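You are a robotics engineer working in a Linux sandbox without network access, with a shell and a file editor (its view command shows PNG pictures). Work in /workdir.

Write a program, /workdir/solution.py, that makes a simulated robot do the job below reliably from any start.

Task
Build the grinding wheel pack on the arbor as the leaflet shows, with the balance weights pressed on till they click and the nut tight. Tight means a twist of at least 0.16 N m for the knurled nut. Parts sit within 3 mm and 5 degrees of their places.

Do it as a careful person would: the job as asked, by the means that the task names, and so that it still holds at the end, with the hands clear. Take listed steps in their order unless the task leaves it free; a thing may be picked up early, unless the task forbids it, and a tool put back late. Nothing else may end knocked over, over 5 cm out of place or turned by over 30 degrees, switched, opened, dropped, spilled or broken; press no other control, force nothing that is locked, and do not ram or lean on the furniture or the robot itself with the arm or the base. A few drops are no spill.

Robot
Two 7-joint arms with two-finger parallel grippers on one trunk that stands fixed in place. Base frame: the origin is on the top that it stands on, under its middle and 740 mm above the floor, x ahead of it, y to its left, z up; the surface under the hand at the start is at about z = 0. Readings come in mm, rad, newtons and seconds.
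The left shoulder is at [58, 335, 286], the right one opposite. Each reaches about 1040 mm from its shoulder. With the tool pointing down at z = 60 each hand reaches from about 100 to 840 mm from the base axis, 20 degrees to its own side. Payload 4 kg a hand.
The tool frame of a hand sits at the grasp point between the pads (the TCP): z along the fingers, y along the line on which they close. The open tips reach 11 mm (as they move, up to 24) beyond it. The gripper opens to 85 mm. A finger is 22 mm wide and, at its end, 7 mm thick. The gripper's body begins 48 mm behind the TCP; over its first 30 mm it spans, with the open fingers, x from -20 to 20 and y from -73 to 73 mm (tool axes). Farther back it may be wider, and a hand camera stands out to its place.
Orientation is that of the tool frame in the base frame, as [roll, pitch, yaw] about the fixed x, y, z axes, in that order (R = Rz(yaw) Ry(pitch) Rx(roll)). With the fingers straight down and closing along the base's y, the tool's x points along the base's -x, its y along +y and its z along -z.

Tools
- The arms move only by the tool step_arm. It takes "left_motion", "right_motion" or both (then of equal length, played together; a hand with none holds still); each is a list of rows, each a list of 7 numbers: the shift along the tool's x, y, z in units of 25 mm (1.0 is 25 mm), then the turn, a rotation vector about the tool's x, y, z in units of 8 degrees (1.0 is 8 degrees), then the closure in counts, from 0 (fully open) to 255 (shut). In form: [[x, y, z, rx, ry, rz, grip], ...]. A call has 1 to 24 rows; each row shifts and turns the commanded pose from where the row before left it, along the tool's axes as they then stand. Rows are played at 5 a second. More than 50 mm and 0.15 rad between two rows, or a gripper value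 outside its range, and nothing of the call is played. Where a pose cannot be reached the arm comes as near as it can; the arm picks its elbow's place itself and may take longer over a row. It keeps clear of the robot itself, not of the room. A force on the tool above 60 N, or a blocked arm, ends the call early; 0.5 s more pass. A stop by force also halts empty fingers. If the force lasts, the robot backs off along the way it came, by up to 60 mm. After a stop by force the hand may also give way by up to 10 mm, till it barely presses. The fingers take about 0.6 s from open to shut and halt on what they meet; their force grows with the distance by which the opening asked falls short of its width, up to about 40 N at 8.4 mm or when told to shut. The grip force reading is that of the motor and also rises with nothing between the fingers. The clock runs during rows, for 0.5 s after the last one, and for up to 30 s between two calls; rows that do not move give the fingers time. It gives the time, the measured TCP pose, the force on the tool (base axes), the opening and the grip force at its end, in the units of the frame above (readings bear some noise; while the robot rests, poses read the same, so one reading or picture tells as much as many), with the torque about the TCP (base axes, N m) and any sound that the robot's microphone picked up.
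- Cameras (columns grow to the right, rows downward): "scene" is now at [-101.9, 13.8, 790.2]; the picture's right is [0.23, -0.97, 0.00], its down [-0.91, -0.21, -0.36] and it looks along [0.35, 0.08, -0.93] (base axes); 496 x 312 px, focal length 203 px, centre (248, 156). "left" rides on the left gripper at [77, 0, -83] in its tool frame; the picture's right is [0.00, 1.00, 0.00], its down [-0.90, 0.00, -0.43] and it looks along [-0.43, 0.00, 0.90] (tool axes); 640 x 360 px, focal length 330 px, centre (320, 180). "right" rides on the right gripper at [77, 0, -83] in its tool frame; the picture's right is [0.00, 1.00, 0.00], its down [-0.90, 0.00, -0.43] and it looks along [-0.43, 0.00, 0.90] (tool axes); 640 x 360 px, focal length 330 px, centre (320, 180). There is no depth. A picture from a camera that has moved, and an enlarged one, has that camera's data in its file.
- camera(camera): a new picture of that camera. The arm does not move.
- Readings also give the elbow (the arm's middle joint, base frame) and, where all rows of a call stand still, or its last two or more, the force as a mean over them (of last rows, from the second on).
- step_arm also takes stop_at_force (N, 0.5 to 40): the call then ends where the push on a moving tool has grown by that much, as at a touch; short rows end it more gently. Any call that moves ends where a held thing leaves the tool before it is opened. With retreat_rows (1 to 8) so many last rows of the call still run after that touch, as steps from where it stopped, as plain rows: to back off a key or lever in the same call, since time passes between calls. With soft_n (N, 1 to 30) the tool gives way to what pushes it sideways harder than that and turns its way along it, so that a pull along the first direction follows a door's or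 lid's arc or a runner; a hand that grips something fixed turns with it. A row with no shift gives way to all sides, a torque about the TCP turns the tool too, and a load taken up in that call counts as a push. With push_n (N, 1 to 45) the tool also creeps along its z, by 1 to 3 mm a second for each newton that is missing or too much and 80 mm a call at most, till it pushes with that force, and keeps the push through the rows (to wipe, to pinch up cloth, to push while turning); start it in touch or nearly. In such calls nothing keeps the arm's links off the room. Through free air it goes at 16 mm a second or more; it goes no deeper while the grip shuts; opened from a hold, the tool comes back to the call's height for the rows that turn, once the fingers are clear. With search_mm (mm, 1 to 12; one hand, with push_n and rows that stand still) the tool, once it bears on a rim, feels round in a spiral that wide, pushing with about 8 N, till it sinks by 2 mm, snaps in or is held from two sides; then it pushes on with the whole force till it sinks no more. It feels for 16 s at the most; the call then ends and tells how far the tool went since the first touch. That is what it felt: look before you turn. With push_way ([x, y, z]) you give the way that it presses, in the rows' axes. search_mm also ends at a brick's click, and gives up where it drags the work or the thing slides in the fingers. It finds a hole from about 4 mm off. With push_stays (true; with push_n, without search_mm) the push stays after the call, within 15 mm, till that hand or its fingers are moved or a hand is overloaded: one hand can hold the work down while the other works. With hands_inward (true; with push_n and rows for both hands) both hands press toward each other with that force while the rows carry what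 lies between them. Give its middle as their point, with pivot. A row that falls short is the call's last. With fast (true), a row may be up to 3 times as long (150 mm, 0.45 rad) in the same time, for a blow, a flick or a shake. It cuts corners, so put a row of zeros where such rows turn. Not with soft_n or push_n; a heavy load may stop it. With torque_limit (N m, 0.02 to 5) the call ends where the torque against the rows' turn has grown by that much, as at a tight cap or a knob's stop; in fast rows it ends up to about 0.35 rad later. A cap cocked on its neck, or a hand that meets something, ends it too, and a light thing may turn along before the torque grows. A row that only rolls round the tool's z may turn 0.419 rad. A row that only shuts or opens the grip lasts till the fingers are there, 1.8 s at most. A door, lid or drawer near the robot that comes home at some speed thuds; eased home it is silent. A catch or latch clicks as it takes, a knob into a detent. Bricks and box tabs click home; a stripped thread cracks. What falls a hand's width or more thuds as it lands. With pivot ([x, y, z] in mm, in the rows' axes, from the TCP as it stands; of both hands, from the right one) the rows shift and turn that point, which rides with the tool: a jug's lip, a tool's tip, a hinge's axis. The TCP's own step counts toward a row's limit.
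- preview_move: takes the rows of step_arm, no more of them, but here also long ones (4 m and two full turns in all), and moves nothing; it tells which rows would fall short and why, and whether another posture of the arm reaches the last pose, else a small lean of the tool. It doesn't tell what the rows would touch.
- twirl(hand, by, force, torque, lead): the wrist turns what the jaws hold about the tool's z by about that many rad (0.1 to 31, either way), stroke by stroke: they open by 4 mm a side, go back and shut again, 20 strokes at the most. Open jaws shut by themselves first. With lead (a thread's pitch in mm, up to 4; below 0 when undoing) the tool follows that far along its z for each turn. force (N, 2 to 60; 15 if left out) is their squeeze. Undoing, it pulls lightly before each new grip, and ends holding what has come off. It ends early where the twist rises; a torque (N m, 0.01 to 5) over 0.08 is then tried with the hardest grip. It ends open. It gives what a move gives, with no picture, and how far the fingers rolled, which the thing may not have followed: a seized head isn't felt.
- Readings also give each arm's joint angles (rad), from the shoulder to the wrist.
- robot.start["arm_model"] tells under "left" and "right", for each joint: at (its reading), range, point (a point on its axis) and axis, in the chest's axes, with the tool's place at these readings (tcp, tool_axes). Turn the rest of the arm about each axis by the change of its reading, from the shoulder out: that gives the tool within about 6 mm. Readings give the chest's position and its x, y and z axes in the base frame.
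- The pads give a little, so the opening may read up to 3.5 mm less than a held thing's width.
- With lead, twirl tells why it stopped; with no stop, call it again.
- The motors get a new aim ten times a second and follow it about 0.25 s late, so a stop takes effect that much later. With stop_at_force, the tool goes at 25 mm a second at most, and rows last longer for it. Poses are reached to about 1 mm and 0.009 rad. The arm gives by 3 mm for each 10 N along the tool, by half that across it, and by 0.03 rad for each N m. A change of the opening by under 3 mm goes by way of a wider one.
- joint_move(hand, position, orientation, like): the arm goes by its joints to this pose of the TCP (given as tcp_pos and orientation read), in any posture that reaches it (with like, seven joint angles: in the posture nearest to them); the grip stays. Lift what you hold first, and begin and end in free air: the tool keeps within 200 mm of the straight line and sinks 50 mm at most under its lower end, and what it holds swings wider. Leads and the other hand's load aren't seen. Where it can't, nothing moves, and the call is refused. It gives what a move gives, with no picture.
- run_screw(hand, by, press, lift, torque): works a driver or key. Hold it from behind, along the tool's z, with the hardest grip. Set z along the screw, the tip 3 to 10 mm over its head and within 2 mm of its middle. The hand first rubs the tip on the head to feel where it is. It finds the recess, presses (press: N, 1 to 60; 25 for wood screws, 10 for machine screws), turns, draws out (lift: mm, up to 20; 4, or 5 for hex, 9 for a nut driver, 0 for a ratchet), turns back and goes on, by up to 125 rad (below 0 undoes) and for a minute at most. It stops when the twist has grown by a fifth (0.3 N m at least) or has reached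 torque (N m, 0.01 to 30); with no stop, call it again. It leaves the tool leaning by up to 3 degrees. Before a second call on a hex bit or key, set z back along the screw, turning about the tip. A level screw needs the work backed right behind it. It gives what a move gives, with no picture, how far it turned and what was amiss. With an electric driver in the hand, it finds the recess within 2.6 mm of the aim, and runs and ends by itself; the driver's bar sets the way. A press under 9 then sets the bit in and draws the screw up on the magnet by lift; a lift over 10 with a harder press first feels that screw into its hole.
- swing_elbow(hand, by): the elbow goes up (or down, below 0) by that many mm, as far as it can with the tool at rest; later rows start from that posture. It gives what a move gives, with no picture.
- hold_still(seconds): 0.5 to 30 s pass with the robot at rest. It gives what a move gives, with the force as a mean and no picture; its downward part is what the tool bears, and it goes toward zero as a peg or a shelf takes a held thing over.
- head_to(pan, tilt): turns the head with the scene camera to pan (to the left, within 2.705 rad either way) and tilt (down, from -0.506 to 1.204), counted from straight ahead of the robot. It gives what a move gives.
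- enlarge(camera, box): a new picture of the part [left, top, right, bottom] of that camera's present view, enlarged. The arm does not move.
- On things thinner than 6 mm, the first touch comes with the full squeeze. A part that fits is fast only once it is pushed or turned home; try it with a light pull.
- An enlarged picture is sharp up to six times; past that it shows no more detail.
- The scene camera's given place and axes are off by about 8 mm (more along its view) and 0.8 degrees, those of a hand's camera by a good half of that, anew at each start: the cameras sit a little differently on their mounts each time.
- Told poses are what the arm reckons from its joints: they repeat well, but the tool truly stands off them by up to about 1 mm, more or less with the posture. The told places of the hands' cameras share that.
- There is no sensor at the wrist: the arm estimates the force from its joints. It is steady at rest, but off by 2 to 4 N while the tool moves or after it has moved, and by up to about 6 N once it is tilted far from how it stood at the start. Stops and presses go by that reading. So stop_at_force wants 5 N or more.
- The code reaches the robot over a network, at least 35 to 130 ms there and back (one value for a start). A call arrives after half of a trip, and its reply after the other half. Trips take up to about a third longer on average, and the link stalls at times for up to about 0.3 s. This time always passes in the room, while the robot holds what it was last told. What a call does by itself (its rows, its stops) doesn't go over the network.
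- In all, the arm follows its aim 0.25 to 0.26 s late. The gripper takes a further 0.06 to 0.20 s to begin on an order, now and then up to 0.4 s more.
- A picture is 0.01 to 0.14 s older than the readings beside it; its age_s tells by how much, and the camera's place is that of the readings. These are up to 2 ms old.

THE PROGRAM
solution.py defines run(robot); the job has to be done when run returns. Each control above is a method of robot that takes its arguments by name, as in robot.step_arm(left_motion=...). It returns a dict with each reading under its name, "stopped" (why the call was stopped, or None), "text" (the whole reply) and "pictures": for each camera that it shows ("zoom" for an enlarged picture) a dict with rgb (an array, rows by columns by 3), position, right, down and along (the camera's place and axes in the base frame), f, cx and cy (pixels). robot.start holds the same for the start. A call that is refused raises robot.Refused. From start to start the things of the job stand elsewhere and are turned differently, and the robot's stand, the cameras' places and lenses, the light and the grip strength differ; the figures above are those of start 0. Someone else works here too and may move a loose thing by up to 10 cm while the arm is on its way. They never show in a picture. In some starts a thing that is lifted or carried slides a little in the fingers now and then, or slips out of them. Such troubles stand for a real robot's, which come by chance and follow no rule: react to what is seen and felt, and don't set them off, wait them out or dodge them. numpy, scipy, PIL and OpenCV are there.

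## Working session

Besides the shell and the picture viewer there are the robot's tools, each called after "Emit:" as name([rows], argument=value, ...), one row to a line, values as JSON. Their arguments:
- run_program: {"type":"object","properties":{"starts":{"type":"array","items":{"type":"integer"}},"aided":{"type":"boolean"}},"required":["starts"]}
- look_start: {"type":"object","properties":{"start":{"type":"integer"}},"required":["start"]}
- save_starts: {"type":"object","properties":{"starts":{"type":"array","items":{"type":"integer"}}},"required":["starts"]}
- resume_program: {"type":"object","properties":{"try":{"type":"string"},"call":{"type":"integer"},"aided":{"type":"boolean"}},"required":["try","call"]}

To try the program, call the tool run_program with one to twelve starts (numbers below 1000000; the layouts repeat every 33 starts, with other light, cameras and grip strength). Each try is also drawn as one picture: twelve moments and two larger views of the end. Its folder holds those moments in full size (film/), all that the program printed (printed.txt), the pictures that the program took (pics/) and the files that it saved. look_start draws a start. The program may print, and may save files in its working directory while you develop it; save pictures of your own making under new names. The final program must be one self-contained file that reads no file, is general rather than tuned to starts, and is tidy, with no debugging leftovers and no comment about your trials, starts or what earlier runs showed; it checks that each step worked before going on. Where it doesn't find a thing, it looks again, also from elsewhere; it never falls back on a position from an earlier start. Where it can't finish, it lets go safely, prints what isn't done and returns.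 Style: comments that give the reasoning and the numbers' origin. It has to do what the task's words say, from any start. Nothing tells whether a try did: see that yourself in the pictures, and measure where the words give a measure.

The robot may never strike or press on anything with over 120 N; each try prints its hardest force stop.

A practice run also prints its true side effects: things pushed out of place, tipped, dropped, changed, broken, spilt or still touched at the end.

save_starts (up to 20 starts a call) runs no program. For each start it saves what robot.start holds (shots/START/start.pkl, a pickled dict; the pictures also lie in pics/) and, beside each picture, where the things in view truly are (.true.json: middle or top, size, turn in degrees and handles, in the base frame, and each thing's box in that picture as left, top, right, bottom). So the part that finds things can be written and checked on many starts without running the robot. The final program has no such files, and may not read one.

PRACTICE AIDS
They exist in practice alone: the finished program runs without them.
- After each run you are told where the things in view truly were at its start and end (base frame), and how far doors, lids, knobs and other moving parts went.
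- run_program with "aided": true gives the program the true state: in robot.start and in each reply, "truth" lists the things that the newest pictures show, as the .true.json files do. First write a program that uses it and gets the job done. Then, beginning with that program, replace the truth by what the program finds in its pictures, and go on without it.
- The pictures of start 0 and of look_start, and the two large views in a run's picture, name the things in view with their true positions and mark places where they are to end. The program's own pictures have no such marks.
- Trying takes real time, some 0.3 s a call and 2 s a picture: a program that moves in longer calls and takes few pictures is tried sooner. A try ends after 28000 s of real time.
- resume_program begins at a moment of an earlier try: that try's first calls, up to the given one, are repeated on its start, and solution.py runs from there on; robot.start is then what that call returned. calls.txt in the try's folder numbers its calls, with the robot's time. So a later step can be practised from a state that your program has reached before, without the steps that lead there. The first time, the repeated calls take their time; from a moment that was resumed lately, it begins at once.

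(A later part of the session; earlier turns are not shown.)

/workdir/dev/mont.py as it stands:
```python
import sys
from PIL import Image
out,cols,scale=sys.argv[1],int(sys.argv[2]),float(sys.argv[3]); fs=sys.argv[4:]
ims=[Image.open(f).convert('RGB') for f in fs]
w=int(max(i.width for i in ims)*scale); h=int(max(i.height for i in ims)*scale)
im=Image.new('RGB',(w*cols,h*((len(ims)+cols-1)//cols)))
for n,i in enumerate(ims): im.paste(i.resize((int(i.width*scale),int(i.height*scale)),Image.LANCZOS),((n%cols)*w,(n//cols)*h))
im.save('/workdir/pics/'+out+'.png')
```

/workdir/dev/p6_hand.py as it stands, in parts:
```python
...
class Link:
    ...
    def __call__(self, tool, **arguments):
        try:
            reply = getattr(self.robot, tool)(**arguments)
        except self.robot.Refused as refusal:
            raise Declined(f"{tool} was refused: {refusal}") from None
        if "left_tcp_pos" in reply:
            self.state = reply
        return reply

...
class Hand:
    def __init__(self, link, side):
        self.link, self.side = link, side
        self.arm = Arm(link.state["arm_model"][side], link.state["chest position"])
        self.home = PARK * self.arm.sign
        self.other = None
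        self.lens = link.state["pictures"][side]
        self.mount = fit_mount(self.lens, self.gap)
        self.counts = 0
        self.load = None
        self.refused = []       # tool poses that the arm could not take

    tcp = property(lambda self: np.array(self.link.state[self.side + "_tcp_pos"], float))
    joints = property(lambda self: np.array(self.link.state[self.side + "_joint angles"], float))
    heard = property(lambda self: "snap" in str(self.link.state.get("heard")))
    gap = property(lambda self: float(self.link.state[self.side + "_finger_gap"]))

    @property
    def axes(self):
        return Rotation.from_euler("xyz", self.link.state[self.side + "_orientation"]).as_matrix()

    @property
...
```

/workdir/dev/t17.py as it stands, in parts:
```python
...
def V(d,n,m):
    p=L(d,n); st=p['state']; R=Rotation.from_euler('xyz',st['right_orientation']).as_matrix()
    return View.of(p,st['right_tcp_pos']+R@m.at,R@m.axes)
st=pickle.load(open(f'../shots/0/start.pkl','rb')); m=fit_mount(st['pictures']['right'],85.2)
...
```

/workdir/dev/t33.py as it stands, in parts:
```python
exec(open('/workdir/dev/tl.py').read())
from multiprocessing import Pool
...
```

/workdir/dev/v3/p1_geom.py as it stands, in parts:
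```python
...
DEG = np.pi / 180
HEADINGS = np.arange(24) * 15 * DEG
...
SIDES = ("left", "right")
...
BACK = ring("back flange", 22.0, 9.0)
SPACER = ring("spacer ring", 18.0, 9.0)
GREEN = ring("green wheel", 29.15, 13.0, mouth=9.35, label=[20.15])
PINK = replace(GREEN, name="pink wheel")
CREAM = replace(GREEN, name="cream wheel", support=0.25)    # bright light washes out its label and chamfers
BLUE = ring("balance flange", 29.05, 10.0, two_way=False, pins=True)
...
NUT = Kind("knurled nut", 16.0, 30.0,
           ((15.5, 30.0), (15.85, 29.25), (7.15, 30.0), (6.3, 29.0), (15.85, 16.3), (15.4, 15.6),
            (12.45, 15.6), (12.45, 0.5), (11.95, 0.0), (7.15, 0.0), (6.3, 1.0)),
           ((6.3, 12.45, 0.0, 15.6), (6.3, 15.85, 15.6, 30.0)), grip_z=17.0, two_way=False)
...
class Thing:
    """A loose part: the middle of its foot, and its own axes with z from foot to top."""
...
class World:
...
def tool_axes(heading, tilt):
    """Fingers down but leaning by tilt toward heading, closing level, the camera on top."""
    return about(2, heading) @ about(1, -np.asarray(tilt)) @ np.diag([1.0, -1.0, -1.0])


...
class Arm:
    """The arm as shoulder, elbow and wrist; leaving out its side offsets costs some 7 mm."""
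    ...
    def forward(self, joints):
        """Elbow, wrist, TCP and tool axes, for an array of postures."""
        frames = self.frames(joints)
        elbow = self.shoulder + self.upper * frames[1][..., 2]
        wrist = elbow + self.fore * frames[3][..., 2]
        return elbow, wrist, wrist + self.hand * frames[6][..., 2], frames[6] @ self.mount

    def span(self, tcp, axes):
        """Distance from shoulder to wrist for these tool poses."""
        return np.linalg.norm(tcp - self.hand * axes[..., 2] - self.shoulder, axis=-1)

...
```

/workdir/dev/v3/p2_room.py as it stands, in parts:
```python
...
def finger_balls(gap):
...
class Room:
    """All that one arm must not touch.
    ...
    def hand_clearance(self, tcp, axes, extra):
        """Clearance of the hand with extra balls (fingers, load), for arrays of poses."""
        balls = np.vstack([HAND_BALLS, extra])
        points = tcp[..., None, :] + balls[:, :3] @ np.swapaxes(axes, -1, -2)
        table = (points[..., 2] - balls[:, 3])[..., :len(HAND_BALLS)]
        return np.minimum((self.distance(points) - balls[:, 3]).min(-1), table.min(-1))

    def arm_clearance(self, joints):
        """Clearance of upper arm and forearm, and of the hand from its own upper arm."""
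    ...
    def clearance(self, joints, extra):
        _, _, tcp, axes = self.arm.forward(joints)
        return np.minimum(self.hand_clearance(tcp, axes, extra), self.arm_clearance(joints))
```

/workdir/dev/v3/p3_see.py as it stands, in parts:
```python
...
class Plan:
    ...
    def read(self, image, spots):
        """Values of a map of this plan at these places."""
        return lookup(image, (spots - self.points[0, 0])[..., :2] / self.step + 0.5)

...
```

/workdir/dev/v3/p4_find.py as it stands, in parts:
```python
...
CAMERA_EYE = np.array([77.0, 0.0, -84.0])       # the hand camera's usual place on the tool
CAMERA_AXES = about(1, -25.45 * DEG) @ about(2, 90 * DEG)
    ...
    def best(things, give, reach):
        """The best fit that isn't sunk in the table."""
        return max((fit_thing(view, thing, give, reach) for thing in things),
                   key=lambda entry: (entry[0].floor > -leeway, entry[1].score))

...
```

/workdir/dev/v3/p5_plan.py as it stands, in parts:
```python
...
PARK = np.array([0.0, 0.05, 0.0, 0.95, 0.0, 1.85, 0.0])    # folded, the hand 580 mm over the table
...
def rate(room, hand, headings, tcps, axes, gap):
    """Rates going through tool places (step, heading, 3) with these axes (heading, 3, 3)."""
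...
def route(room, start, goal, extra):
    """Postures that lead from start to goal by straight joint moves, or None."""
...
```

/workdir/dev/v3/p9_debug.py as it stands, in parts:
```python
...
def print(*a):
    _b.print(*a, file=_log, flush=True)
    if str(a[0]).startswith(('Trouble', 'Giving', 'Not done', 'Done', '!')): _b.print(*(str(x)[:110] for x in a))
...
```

```bash
cd /workdir && sed -n '/Next: put on the spacer/,$p' runs/032_start47/log.txt | cut -c1-235 | head -50
```

```text
Next: put on the spacer ring.
   plan left spacer ring mid [185.85 -78.18   4.5 ] floor 0.0 lean 0 head 0 spin 0 tilt 35 cost 6.7 phi 255 rest None gap 36.0 14.0 
  #181 216.9 joint_move l  [392.6, -36.6, 94.2] F[-0.7, 0.1, -1.7] T0.09 gap 73.0/0.0  dq 0.01
  #182 221.0 joint_move l  [196.3, -39.6, 100.1] F[0.4, -1.4, -1.0] T0.13 gap 73.0/0.0  dq 0.01
  #183 222.0 step_arm l  [196.4, -39.7, 100.1] F[0.0, -1.8, -1.2] T0.18 gap 49.6/0.0  
   pose039 sup 0.84 n 96 spacer ring mid [185.71 -77.59   4.5 ] floor 0.0 lean 0 head 0 spin 0 from [185.85 -78.18   4.5 ] reach 13
   pose040 sup 0.95 n 96 spacer ring mid [185.71 -77.62   4.5 ] floor 0.0 lean 0 head 0 spin -0 from [185.71 -77.59   4.5 ] reach 4
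   plan left spacer ring mid [185.71 -77.62   4.5 ] floor 0.0 lean 0 head 0 spin -0 tilt 35 cost 1.4 phi 255 rest None gap 36.0 14.0 ready
  #187 224.3 step_arm l  [186.9, -73.0, 48.5] F[-0.2, -0.3, -1.5] T0.11 gap 49.6/0.0  
  #188 225.8 step_arm l {'stop_at_force': 8} [187.2, -72.4, 26.4] F[-1.2, -0.6, -1.2] T0.2 gap 49.6/0.0  
   fit041 sup 0.97 at [185.8  -77.35   4.46] moved [ 0.09  0.27 -0.04] turned [ 0. -0.  0.]
  #190 227.2 step_arm l  [187.3, -72.5, 26.0] F[-1.2, -0.5, -1.2] T0.25 gap 35.8/22.1  
  #191 228.6 step_arm l  [187.2, -72.6, 96.8] F[-0.4, -1.1, -1.5] T0.05 gap 35.8/21.8  
   fit042 sup 0.95 at [186.01 -77.65  70.82] moved [ 0.27 -0.18  0.02] turned [-0.09 -0.21 -0.  ]
  #193 229.7 joint_move l  [188.5, -72.6, 96.6] F[0.1, -0.9, -0.5] T0.1 gap 35.8/21.2  dq 0.04
  #194 231.0 step_arm l  [189.0, -76.5, 101.1] F[-1.2, -1.4, -1.0] T0.2 gap 44.8/0.0  
! dropped spacer ring at [189. -76. 101.] share 0.03
Trouble: the spacer ring slipped out of the fingers.
  #195 232.0 step_arm l  [188.3, -76.7, 100.7] F[-1.1, -0.3, -0.5] T0.23 gap 58.9/0.1  
Trouble: the left arm has no free way.
  #196 233.8 step_arm l  [188.3, -76.7, 100.7] F[-1.5, -0.7, -0.5] T0.26 gap 73.0/0.1  
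   plan left spacer ring mid [ 141.62 -131.46    4.5 ] floor 0.0 lean 0 head 0 spin 0 tilt 35 cost 8.5 phi 240 rest None gap 36.0 14.0 
Trouble: the left arm has no free way.
   plan left spacer ring mid [ 141.62 -131.46    4.5 ] floor 0.0 lean 0 head 0 spin 0 tilt 25 cost 9.2 phi 195 rest None gap 36.0 14.0 
Trouble: the left arm has no free way.
   plan left spacer ring mid [ 141.62 -131.46    4.5 ] floor 0.0 lean 0 head 0 spin 0 tilt 35 cost 9.4 phi 270 rest None gap 36.0 14.0 
Trouble: the left arm has no free way.
   plan left spacer ring mid [ 141.62 -131.46    4.5 ] floor 0.0 lean 0 head 0 spin 0 tilt 25 cost 9.5 phi 15 rest None gap 36.0 14.0 
Trouble: the left arm has no free way.
   plan left spacer ring mid [ 141.62 -131.46    4.5 ] floor 0.0 lean 0 head 0 spin 0 tilt 0 cost 9.9 phi 180 rest None gap 36.0 14.0 
Trouble: the left arm has no free way.
   plan left spacer ring mid [ 141.62 -131.46    4.5 ] floor 0.0 lean 0 head 0 spin 0 tilt 0 cost 10.2 phi 15 rest None gap 36.0 14.0 
Trouble: the left arm has no free way.
   plan left spacer ring mid [ 141.62 -131.46    4.5 ] floor 0.0 lean 0 head 0 spin 0 tilt 0 cost 10.4 phi 210 rest None gap 36.0 14.0 
Trouble: the left arm has no free way.
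   plan left spacer ring mid [ 141.62 -131.46    4.5 ] floor 0.0 lean 0 head 0 spin 0 tilt 45 cost 10.6 phi 30 rest None gap 36.0 14.0 
Trouble: the left arm has no free way.
Giving up: the left arm has no free way.
Not done: put on the spacer ring; put on the pink wheel; put on the spacer ring; put on the cream wheel; put on the balance flange; press on a balance weight; press on a balance weight; press on a balance weight; put on the knurled nut
```

```bash
cd /workdir && sed -n '/Next: press/,$p' runs/032_start54/log.txt | cut -c1-215 | head -90; python3 dev/mont.py m 3 0.66 runs/032_start54/fit1{24,25,26,27,31,36,37,38,39}.jpg
```

```text
Next: press on a balance weight.
   plan right balance weight mid [424.23  91.4    7.  ] floor 0.0 lean 0 head 0 spin 0 tilt 25 cost 6.6 phi 45 rest None gap 12.0 14.0 
  #544 623.3 joint_move r  [467.7, 42.9, 183.2] F[-1.1, -0.5, 0.4] T0.04 gap 71.6/0.1  dq 0.02
  #545 625.5 joint_move r  [404.5, 71.8, 108.7] F[-0.6, 0.4, 2.5] T0.04 gap 71.6/0.0  dq 0.05
  #546 626.8 step_arm r  [404.5, 71.9, 108.7] F[-1.3, 0.5, 2.1] T-0.02 gap 25.7/0.1  
   pose132 sup 0.96 n 33 balance weight mid [423.42  90.92   7.  ] floor 0.0 lean 0 head 0 spin -0 from [424.23  91.4    7.  ] reach 18
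   pose133 sup 0.90 n 33 balance weight mid [423.44  90.94   7.  ] floor 0.0 lean 0 head 0 spin -0 from [423.42  90.92   7.  ] reach 4
   plan right balance weight mid [423.44  90.94   7.  ] floor 0.0 lean 0 head 0 spin -0 tilt 25 cost 0.9 phi 45 rest None gap 12.0 14.0 ready
  #550 628.7 step_arm r  [421.7, 89.2, 56.7] F[-0.6, -1.1, 0.8] T0.08 gap 25.7/0.1  
  #551 630.4 step_arm r {'stop_at_force': 8} [422.0, 88.6, 29.1] F[-1.1, -1.6, -0.1] T0.03 gap 25.7/0.2  
   fit134 sup 0.80 at [423.25  90.39   7.14] moved [-0.19 -0.55  0.14] turned [ 0.06 -0.08  0.  ]
  #553 631.8 step_arm r  [421.5, 88.7, 29.4] F[-0.8, -0.3, 0.5] T0.02 gap 12.1/16.7  
  #554 633.2 step_arm r  [421.2, 88.7, 99.3] F[-0.1, -1.3, 0.1] T0.16 gap 12.1/17.4  
   fit135 sup 0.94 at [423.25  90.95  70.68] moved [0.29 0.55 0.76] turned [ 0.09 -1.02  0.  ]
  #556 634.8 joint_move r  [471.0, -7.9, 176.0] F[-1.8, -0.4, -0.6] T0.12 gap 12.1/17.1  dq 0.01
   fit136 sup 0.94 at [473.35  -6.52 147.2 ] moved [0.14 0.09 0.71] turned [ 0.08  0.06 -0.  ]
   fit137 sup 0.83 at [521.15  21.32   1.32] moved [0.5  0.44 1.32] turned [ 0.42 -0.03 -0.13]
  #559 636.3 step_arm r  [498.5, 8.4, 168.3] F[-0.2, -1.1, 0.3] T0.14 gap 12.1/17.1  
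   fit138 sup 0.91 at [500.87   9.61 139.52] moved [0.18 0.08 0.73] turned [-0.01 -0.   -0.  ]
  #561 640.7 step_arm r {'stop_at_force': 7} [499.2, 8.3, 152.9] F[-3.8, -1.6, -0.1] T0.0 gap 12.1/17.3 {'stopped': 'row 18 (right hand): force'} 
  #562 643.3 step_arm r {'stop_at_force': 10} [498.4, 8.2, 146.7] F[-4.0, -4.3, 7.0] T0.2 gap 12.1/17.5  
   fit139 sup 0.64 at [501.08   9.41 119.23] moved [0.36 0.02 2.03] turned [-0.31  1.1   0.  ]
   fit140 sup 0.92 at [500.11   9.02 118.6 ] moved [-0.97 -0.4  -0.64] turned [ 0.43  3.23 -0.  ]
  #565 645.0 step_arm r  [498.3, 8.0, 146.2] F[-1.5, -2.0, -0.5] T0.04 gap 26.4/0.0 {'heard': 'snap'} 
  #566 646.0 step_arm r  [498.9, 7.9, 161.4] F[-1.2, -1.7, -1.1] T0.08 gap 26.4/0.0  
  #567 646.8 step_arm r  [497.9, 7.8, 167.0] F[-1.3, -1.2, -0.6] T0.02 gap 26.4/0.0  
  #568 648.2 step_arm r  [497.9, 7.9, 167.0] F[-1.1, -1.1, -1.7] T0.03 gap 0.0/16.4  
  #569 651.4 step_arm r {'stop_at_force': 14} [497.4, 8.3, 158.7] F[-2.1, -0.4, 1.4] T-0.08 gap 0.0/12.1 {'stopped': 'row 13 (right hand): force'} 
  #570 654.1 step_arm r {'stop_at_force': 20} [496.9, 7.7, 158.8] F[-2.6, -1.5, 1.3] T0.07 gap 0.0/11.7 {'stopped': 'row 11 (right hand): force'} 
Trouble: the balance weight did not click.
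  #571 655.2 step_arm r  [497.8, 7.7, 157.0] F[-1.1, -0.3, -2.1] T-0.03 gap 13.9/0.0  
  #572 656.8 step_arm r  [497.6, 8.1, 198.0] F[-2.4, -0.8, -1.0] T-0.03 gap 13.9/0.0  
   plan right balance weight* mid [501.1    9.07 125.  ] floor 118.0 lean 180 head 0 spin 0 tilt -125 cost 4.2 phi 345 rest -90 gap 12.0 14.0 
  #573 659.4 joint_move r  [432.2, 112.0, 194.6] F[-2.2, -0.9, -0.6] T-0.05 gap 13.9/0.1  dq 0.01
  #574 662.0 joint_move r  [437.5, -7.9, 201.5] F[-1.5, 0.0, 0.6] T0.07 gap 13.9/0.1  dq 0.01
  #575 663.0 step_arm r  [437.6, -7.8, 201.6] F[-1.5, -0.2, 0.1] T0.0 gap 26.0/0.1  
   pose141 sup 1.00 n 45 balance weight* mid [501.07   9.91 125.  ] floor 118.0 lean 180 head 0 spin -0 from [501.1    9.07 125.  ] reach 18
   pose142 sup 1.00 n 45 balance weight* mid [501.07   9.93 125.  ] floor 118.0 lean 180 head 0 spin 0 from [501.07   9.91 125.  ] reach 4
   plan right balance weight* mid [501.07   9.93 125.  ] floor 118.0 lean 180 head 0 spin 0 tilt -125 cost -1.2 phi 345 rest -90 gap 12.0 14.0 ready
  #579 664.8 step_arm r  [485.3, 5.4, 168.6] F[-3.4, -1.2, -1.1] T0.13 gap 26.0/0.1  
  #580 666.5 step_arm r {'stop_at_force': 8} [484.7, 6.0, 142.5] F[-1.7, 0.2, -2.0] T0.04 gap 26.0/0.0  
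   fit143 sup 0.96 at [500.23   9.3  125.14] moved [-0.85 -0.63  0.14] turned [ 0.17  0.01 -0.  ]
  #582 667.8 step_arm r  [484.7, 6.0, 142.6] F[-2.5, -1.1, -1.1] T0.07 gap 12.1/15.3  
  #583 669.2 step_arm r  [484.4, 5.6, 191.5] F[-0.7, 0.3, -0.8] T0.13 gap 12.1/15.4  
  #584 672.4 joint_move r  [384.2, 128.9, 144.0] F[-0.8, -1.4, -2.0] T0.13 gap 12.1/15.4  dq 0.02
  #585 674.9 joint_move r  [376.2, 53.6, 125.2] F[-0.7, -0.7, -1.0] T0.1 gap 12.1/15.3  dq 0.03
  #586 677.1 joint_move r  [370.9, -7.5, 96.2] F[-1.4, -0.8, -1.2] T0.04 gap 12.1/15.3  dq 0.02
   fit144 sup 0.87 at [378.02 -14.56  80.49] moved [-0.83 -0.32  0.19] turned [ 0.01 -0.07  0.  ]
  #588 678.7 step_arm r  [397.4, -30.3, 50.0] F[-1.2, 0.7, 6.7] T0.07 gap 11.6/14.4  
  #589 679.5 step_arm r  [396.3, -30.8, 46.9] F[-1.2, 0.6, 7.4] T0.09 gap 11.6/15.1  
  #590 682.1 step_arm r {'stop_at_force': 7} [395.2, -32.3, 26.5] F[-0.2, -1.2, 1.8] T0.04 gap 11.6/14.9 {'stopped': 'row 10 (right hand): force'} 
  #591 683.5 step_arm r  [395.2, -32.3, 26.4] F[-1.0, -0.9, 0.2] T0.05 gap 26.4/0.0  
  #592 685.0 step_arm r  [395.5, -32.4, 91.8] F[-1.1, 0.1, 0.1] T-0.11 gap 26.4/0.1  
   plan right balance weight* mid [407.49 -44.62   6.  ] floor 0.0 lean 90 head -45 spin -165 tilt 55 cost 2.8 phi 0 rest 0.0 gap 12.0 14.0 
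  #593 688.7 joint_move r  [428.8, -79.6, 113.6] F[-0.3, -0.5, 0.8] T-0.02 gap 26.4/0.0  dq 0.01
  #594 691.2 joint_move r  [441.1, -77.8, 100.6] F[-1.0, -1.3, -0.9] T-0.2 gap 26.4/0.1  dq 0.01
  #595 692.0 step_arm r  [440.9, -77.7, 100.7] F[-0.4, -1.4, -1.1] T-0.15 gap 26.4/0.1  
   pose145 sup 0.37 n 29 balance weight* mid [393.22 -52.93   6.24] floor -0.0 lean 92 head 38 spin -165 from [407.49 -44.62   6.  ] reach 18
   wrong colour
   plan right balance weight mid [ 183.85 -153.78    7.  ] floor 0.0 lean 0 head 0 spin 0 tilt 25 cost 7.5 phi 255 rest None gap 12.0 14.0 
  #598 698.2 joint_move r  [274.3, -90.4, 121.5] F[0.6, -2.3, 1.0] T-0.04 gap 26.4/0.0  dq 0.01
  #599 700.7 joint_move r  [191.2, -127.1, 108.8] F[0.5, -0.9, 0.9] T-0.12 gap 26.4/0.1  dq 0.02
  #600 701.5 step_arm r  [191.3, -126.9, 108.8] F[0.7, -0.4, 0.9] T-0.14 gap 26.4/0.0  
   pose146 sup 1.00 n 33 balance weight mid [ 188.61 -150.74    7.  ] floor 0.0 lean 0 head 0 spin -0 from [ 183.85 -153.78    7.  ] reach 18
   pose147 sup 0.96 n 33 balance weight mid [ 188.61 -150.77    7.  ] floor 0.0 lean 0 head 0 spin -0 from [ 188.61 -150.74    7.  ] reach 4
   plan right balance weight mid [ 188.61 -150.77    7.  ] floor 0.0 lean 0 head 0 spin -0 tilt 25 cost 2.4 phi 255 rest None gap 12.0 14.0 ready
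  #604 703.5 step_arm r  [188.7, -148.3, 56.7] F[0.1, -0.8, 1.0] T-0.1 gap 26.4/0.1  
  #605 705.2 step_arm r {'stop_at_force': 8} [189.6, -147.9, 29.5] F[-0.8, -0.8, 1.8] T-0.05 gap 26.4/0.0  
   fit148 sup 0.81 at [ 188.36 -150.14    7.08] moved [-0.25  0.63  0.08] turned [-0.1   0.01 -0.  ]
  #607 706.5 step_arm r  [189.6, -147.9, 29.4] F[-0.1, -0.7, 0.8] T-0.05 gap 12.1/17.0  
  #608 707.9 step_arm r  [189.4, -148.2, 99.7] F[-0.4, -0.2, -0.2] T-0.01 gap 12.1/17.2  
   fit149 sup 0.94 at [ 188.65 -150.6    70.55] moved [ 0.44 -0.13  0.24] turned [ 0.21 -0.61  0.  ]
  #610 712.1 joint_move r  [322.3, -76.4, 104.0] F[0.1, -1.1, -0.6] T-0.03 gap 12.1/17.3  dq 0.02
  #611 716.1 joint_move r  [472.0, -6.7, 175.7] F[-3.4, -1.6, -0.8] T0.08 gap 12.1/17.4  dq 0.01
   fit150 sup 0.92 at [473.94  -5.71 146.67] moved [0.06 0.04 0.37] turned [0.1  0.01 0.  ]
   fit151 sup 0.43 at [520.79  21.1   -0.83] moved [-0.36 -0.22 -0.83] turned [ 0.25 -0.01 -0.25]
  #614 717.7 step_arm r  [498.2, 8.3, 168.8] F[-2.4, -0.9, 0.5] T-0.01 gap 12.1/16.7  
   fit152 sup 0.90 at [500.41   9.31 139.89] moved [0.12 0.06 0.48] turned [-0.03 -0.04 -0.  ]
  #616 722.8 step_arm r {'stop_at_force': 7} [498.1, 8.3, 142.9] F[-1.4, -1.7, 0.2] T0.08 gap 12.1/16.6  
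  #617 723.8 step_arm r {'stop_at_force': 10} [497.9, 8.2, 141.3] F[-1.4, -1.9, -0.2] T0.12 gap 12.1/16.8  
   fit153 sup 0.93 at [500.05   9.19 112.31] moved [0.07 0.05 0.4 ] turned [0.04 0.04 0.  ]
  #619 725.1 step_arm r  [497.9, 8.2, 141.4] F[-1.6, -1.7, -0.6] T0.12 gap 26.0/0.0  
  #620 726.3 step_arm r  [498.4, 8.2, 161.6] F[-1.6, 1.2, -0.5] T-0.09 gap 26.0/0.0  
  #621 727.5 step_arm r  [498.3, 8.3, 161.5] F[-2.1, 0.7, -0.2] T-0.05 gap 0.0/17.7  
  #622 730.7 step_arm r {'stop_at_force': 14} [498.7, 8.4, 149.1] F[-5.4, -2.7, 8.5] T-0.05 gap 0.0/17.9  
  #623 733.1 step_arm r {'stop_at_force': 20} [498.3, 8.1, 148.9] F[-2.8, -1.7, 1.8] T-0.01 gap 0.0/17.3 {'stopped': 'row 9 (right hand): force'} 
Trouble: the balance weight did not click.
  #624 734.3 step_arm r  [498.3, 8.2, 148.7] F[-2.5, -0.4, 0.5] T-0.15 gap 13.9/0.1  
  #625 735.9 step_arm r  [498.7, 7.4, 196.7] F[-2.3, -1.4, -0.9] T0.12 gap 13.9/0.0  
   plan right balance weight* mid [500.75   9.24 125.  ] floor 118.0 lean 180 head 0 spin 0 tilt -125 cost 4.2 phi 345 rest -90 gap 12.0 14.0 
```

View /workdir/pics/m.png

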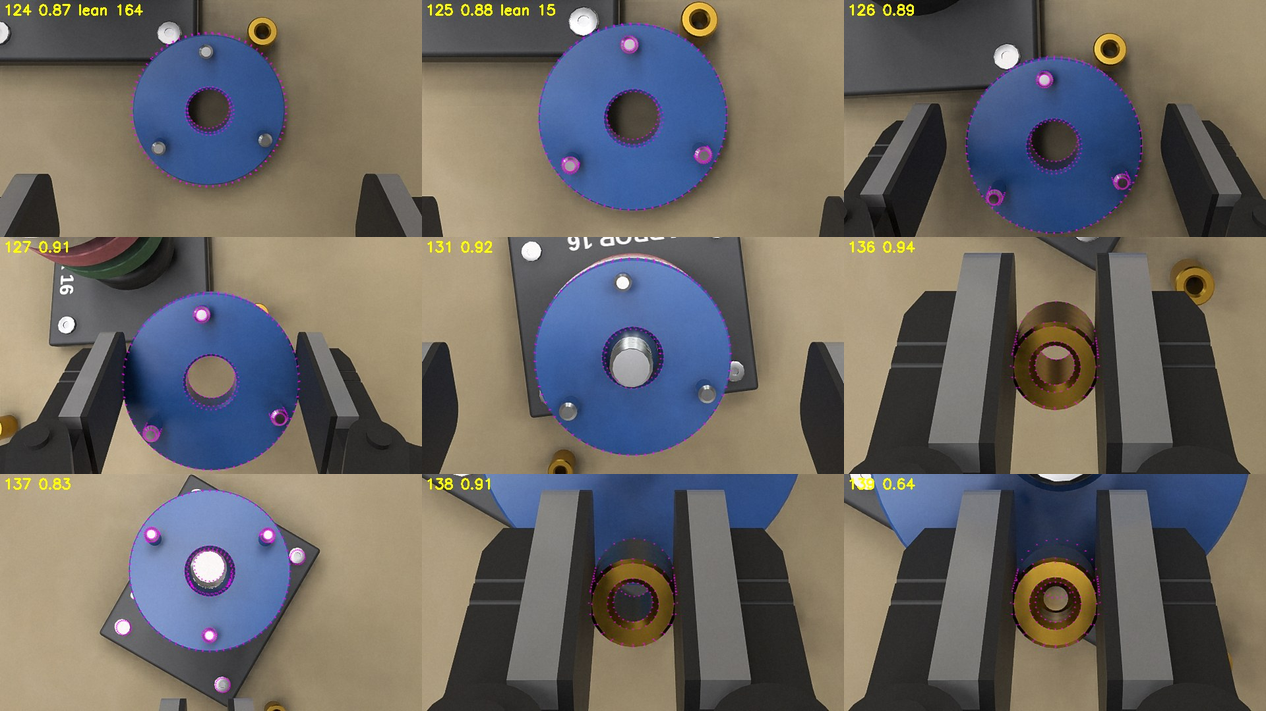

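```bash
cd /workdir && sed -n '190,200p' runs/032_start47/calls.txt | cut -c1-260; grep -n "world\|scan" runs/032_start47/log.txt | tail -3 | cut -c1-330; grep -c . runs/032_start47/calls.txt; grep -h "heard" runs/03[012]*/log.txt | grep -o "[a-z_]* [lr] [{ ].\{0,22\}\|'heard': '[^']*'" | paste - - | sed 's/\[.*\t/ /' | sort | uniq -c | sort -rn | head -20
cat > solution.py <<'E'
import pickle
def run(robot):
    pickle.dump({k: v for k, v in robot.start.items() if k != 'pictures'}, open('state.pkl', 'wb'))
E
```

```text
190 227.2 s step_arm
191 228.6 s step_arm
192 228.7 s enlarge
193 229.7 s joint_move
194 231.0 s step_arm
195 232.0 s step_arm
196 233.8 s step_arm
62:   scan left [ 230.03 -177.9     0.  ] [('cream whe', 266, 151, 12), ('pink whee', 39, 133, 12), ('green whe', 351, -148, 12), ('balance f', 174, -352, 12), ('knurled n', 308, -23, 12), ('balance w', 226, -278, 12), ('balance w', 254, -373, 12), ('balance w', 269, -301, 12), ('spacer ri', 141, -131, 9), ('spacer ri', 186, -78
107:   scan left [ 230.91 -180.43    0.  ] [('cream whe', 266, 151, 12), ('pink whee', 39, 133, 12), ('balance f', 174, -352, 12), ('knurled n', 308, -23, 12), ('balance w', 226, -278, 12), ('balance w', 254, -373, 12), ('balance w', 269, -301, 12), ('spacer ri', 186, -78, 4), ('spacer ri', 142, -131, 7), ('green whe', 351, -150
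126:   scan left [ 230.91 -180.43    0.  ] [('cream whe', 266, 151, 12), ('pink whee', 39, 133, 12), ('balance f', 174, -352, 12), ('knurled n', 308, -23, 12), ('balance w', 226, -278, 12), ('balance w', 254, -373, 12), ('balance w', 269, -301, 12), ('spacer ri', 186, -78, 4), ('spacer ri', 142, -131, 7), ('green whe', 337, -130
196
     23 step_arm l {'stop_at_force': 7}  'heard': 'snap'
     19 step_arm r {'stop_at_force': 7}  'heard': 'snap'
     10 step_arm r   'heard': 'thud'
      5 step_arm l {'stop_at_force': 10}  'heard': 'snap'
      4 step_arm r {'stop_at_force': 10}  'heard': 'snap'
      3 step_arm l   'heard': 'thud'
      3 joint_move l   'heard': 'thud'
      1 step_arm r   'heard': 'snap'
      1 joint_move r   'heard': 'thud'
```

Emit:
resume_program(try="032_start47", call=196)

```text
start 47: the program ran to its end; ended at 229 s after 0 calls; force stops 0; side effects: none; picture: runs/033_start47/film.png
truly, at the start (base frame, mm): back flange middle [135.0, 48.0, 5.0], turned 117.0 degrees; abrasive wheel middle [348.0, -148.0, 7.0], turned -37.0 degrees; spacer ring middle [170.0, -55.0, 5.0], turned 14.0 degrees; abrasive wheel middle [39.0, 124.0, 7.0], turned -100.0 degrees; spacer ring middle [141.0, -131.0, 5.0], turned -141.0 degrees; abrasive wheel middle [263.0, 144.0, 7.0], turned 28.0 degrees; balance flange middle [177.0, -352.0, 9.0], turned -55.0 degrees; knurled nut middle [305.0, -26.0, 15.0], turned 124.0 degrees; leaflet middle [538.0, -259.0, 133.0], turned -87.0 degrees
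truly, at the end (base frame, mm): abrasive wheel middle [401.0, -8.0, 7.0], turned 46.0 degrees; spacer ring middle [178.0, -59.0, 5.0], turned 16.0 degrees; abrasive wheel middle [39.0, 124.0, 7.0], turned -100.0 degrees; spacer ring middle [141.0, -131.0, 5.0], turned -141.0 degrees; abrasive wheel middle [263.0, 144.0, 7.0], turned 28.0 degrees; balance flange middle [177.0, -352.0, 9.0], turned -55.0 degrees; balance weight middle [227.0, -278.0, 7.0], turned -6.0 degrees; balance weight middle [270.0, -300.0, 7.0], turned -158.0 degrees; balance weight middle [256.0, -371.0, 7.0], turned -109.0 degrees; knurled nut middle [305.0, -26.0, 15.0], turned 124.0 degrees; leaflet middle [538.0, -259.0, 133.0], turned -87.0 degrees
```

```bash
cd /workdir && cat > dev/t34.py <<'E'
exec(open('/workdir/dev/tl.py').read())
from types import SimpleNamespace as NS
st=pickle.load(open('runs/033_start47/state.pkl','rb')); s0=pickle.load(open('shots/14/start.pkl','rb'))
hs=[NS(arm=Arm(s0['arm_model'][s],s0['chest position']),refused=[],joints=np.array(st[s+'_joint angles'])) for s in SIDES]
for h,o in (hs,hs[::-1]): h.other=o; h.home=PARK*h.arm.sign
h=hs[0]; print(st['left_tcp_pos'],h.joints)
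import re
l=[l for l in open('runs/032_start47/log.txt') if 'world' in l][0]; print(l)
leaf=tuple(float(x) for x in re.search(r'leaflet \[(.*?)\]',l)[1].split())
w=World(np.array([230.5,-180,0]),0.0,np.radians(float(re.search(r'front (\S+)',l)[1])),leaf,[Thing(k,np.array([x,y,0.])) for k,x,y in ((CREAM,266,151),(PINK,39,133),(BLUE,174,-352),(NUT,308,-23),(SPACER,142,-131))],[BACK,GREEN])
room=Room(w,h); ex=finger_balls(73.)
_,_,tcp,ax=h.arm.forward(h.joints)
print('hand',room.hand_clearance(tcp,ax,ex),'arm',room.arm_clearance(h.joints),'span',h.arm.span(tcp,ax),'tcp',tcp,'z',ax[:,2])
line=np.linspace(h.joints,h.home,41); print(room.clearance(line,ex)); print(h.arm.forward(line)[2][:8])
print(route(room,h.joints,h.home,ex))
for spot,hd in (((188,-77,0),0),):
  for tilt in (25*DEG,50*DEG):
    axes=tool_axes(HEADINGS,tilt); t=np.array(spot)-axes@(CAMERA_EYE+380*CAMERA_AXES[:,2])
    o=rate(room,h,HEADINGS,np.stack([t,t]),axes,85.); g=o.best()[1]; print(o.cost.min(),g,room.clearance(g,ex),route(room,h.joints,g,ex))
print('other',hs[1].joints,st['right_tcp_pos'],hs[1].arm.forward(hs[1].home)[2])
E
python3 dev/t34.py
```

```text
[188.5, -76.7, 100.8] [ 0.78  0.71  0.05  2.52  1.   -0.97  0.11]
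   world [ 230.03 -177.9     0.  ] front 180.0 leaflet [ 541.35 -265.88    0.05] mounts [np.float64(0.91), np.float64(0.89)]

hand 44.64948306817672 arm 59.491459416804275 span 247.57765580816383 tcp [189.63 -75.59 101.02] z [-0.17 -0.77 -0.62]
[ 44.65  59.83  58.68  56.61  40.05  36.46  37.42  18.81   7.51  17.03  24.84  30.01  43.08  45.75  48.    46.67  33.74  23.21  15.06   9.24   5.65   4.21   4.81   7.33
  11.64  16.36  17.89  21.02  25.68  31.81  39.33  48.18  58.3   69.63  82.12  95.71 110.37 126.04 142.7  160.3  178.81]
[[189.63 -75.59 101.02]
 [221.67 -75.66  94.8 ]
 [254.28 -74.25  90.69]
 [287.15 -71.26  88.69]
 [319.97 -66.64  88.75]
 [352.41 -60.35  90.8 ]
 [384.19 -52.41  94.75]
 [415.01 -42.84 100.49]]
None
1.5747460932994224 [ 1.24 -0.02 -0.    2.11 -0.05  0.62  0.1 ] 75.1365180819333 None
1.9321285613422408 [ 0.24  0.34  0.    2.16  2.22 -1.17 -0.67] 148.13576004476351 None
other [ 0.04  0.05  0.05  0.95 -0.    1.85  0.  ] [434.7, -330.0, 579.7] [ 434.65 -330.    579.53]
```

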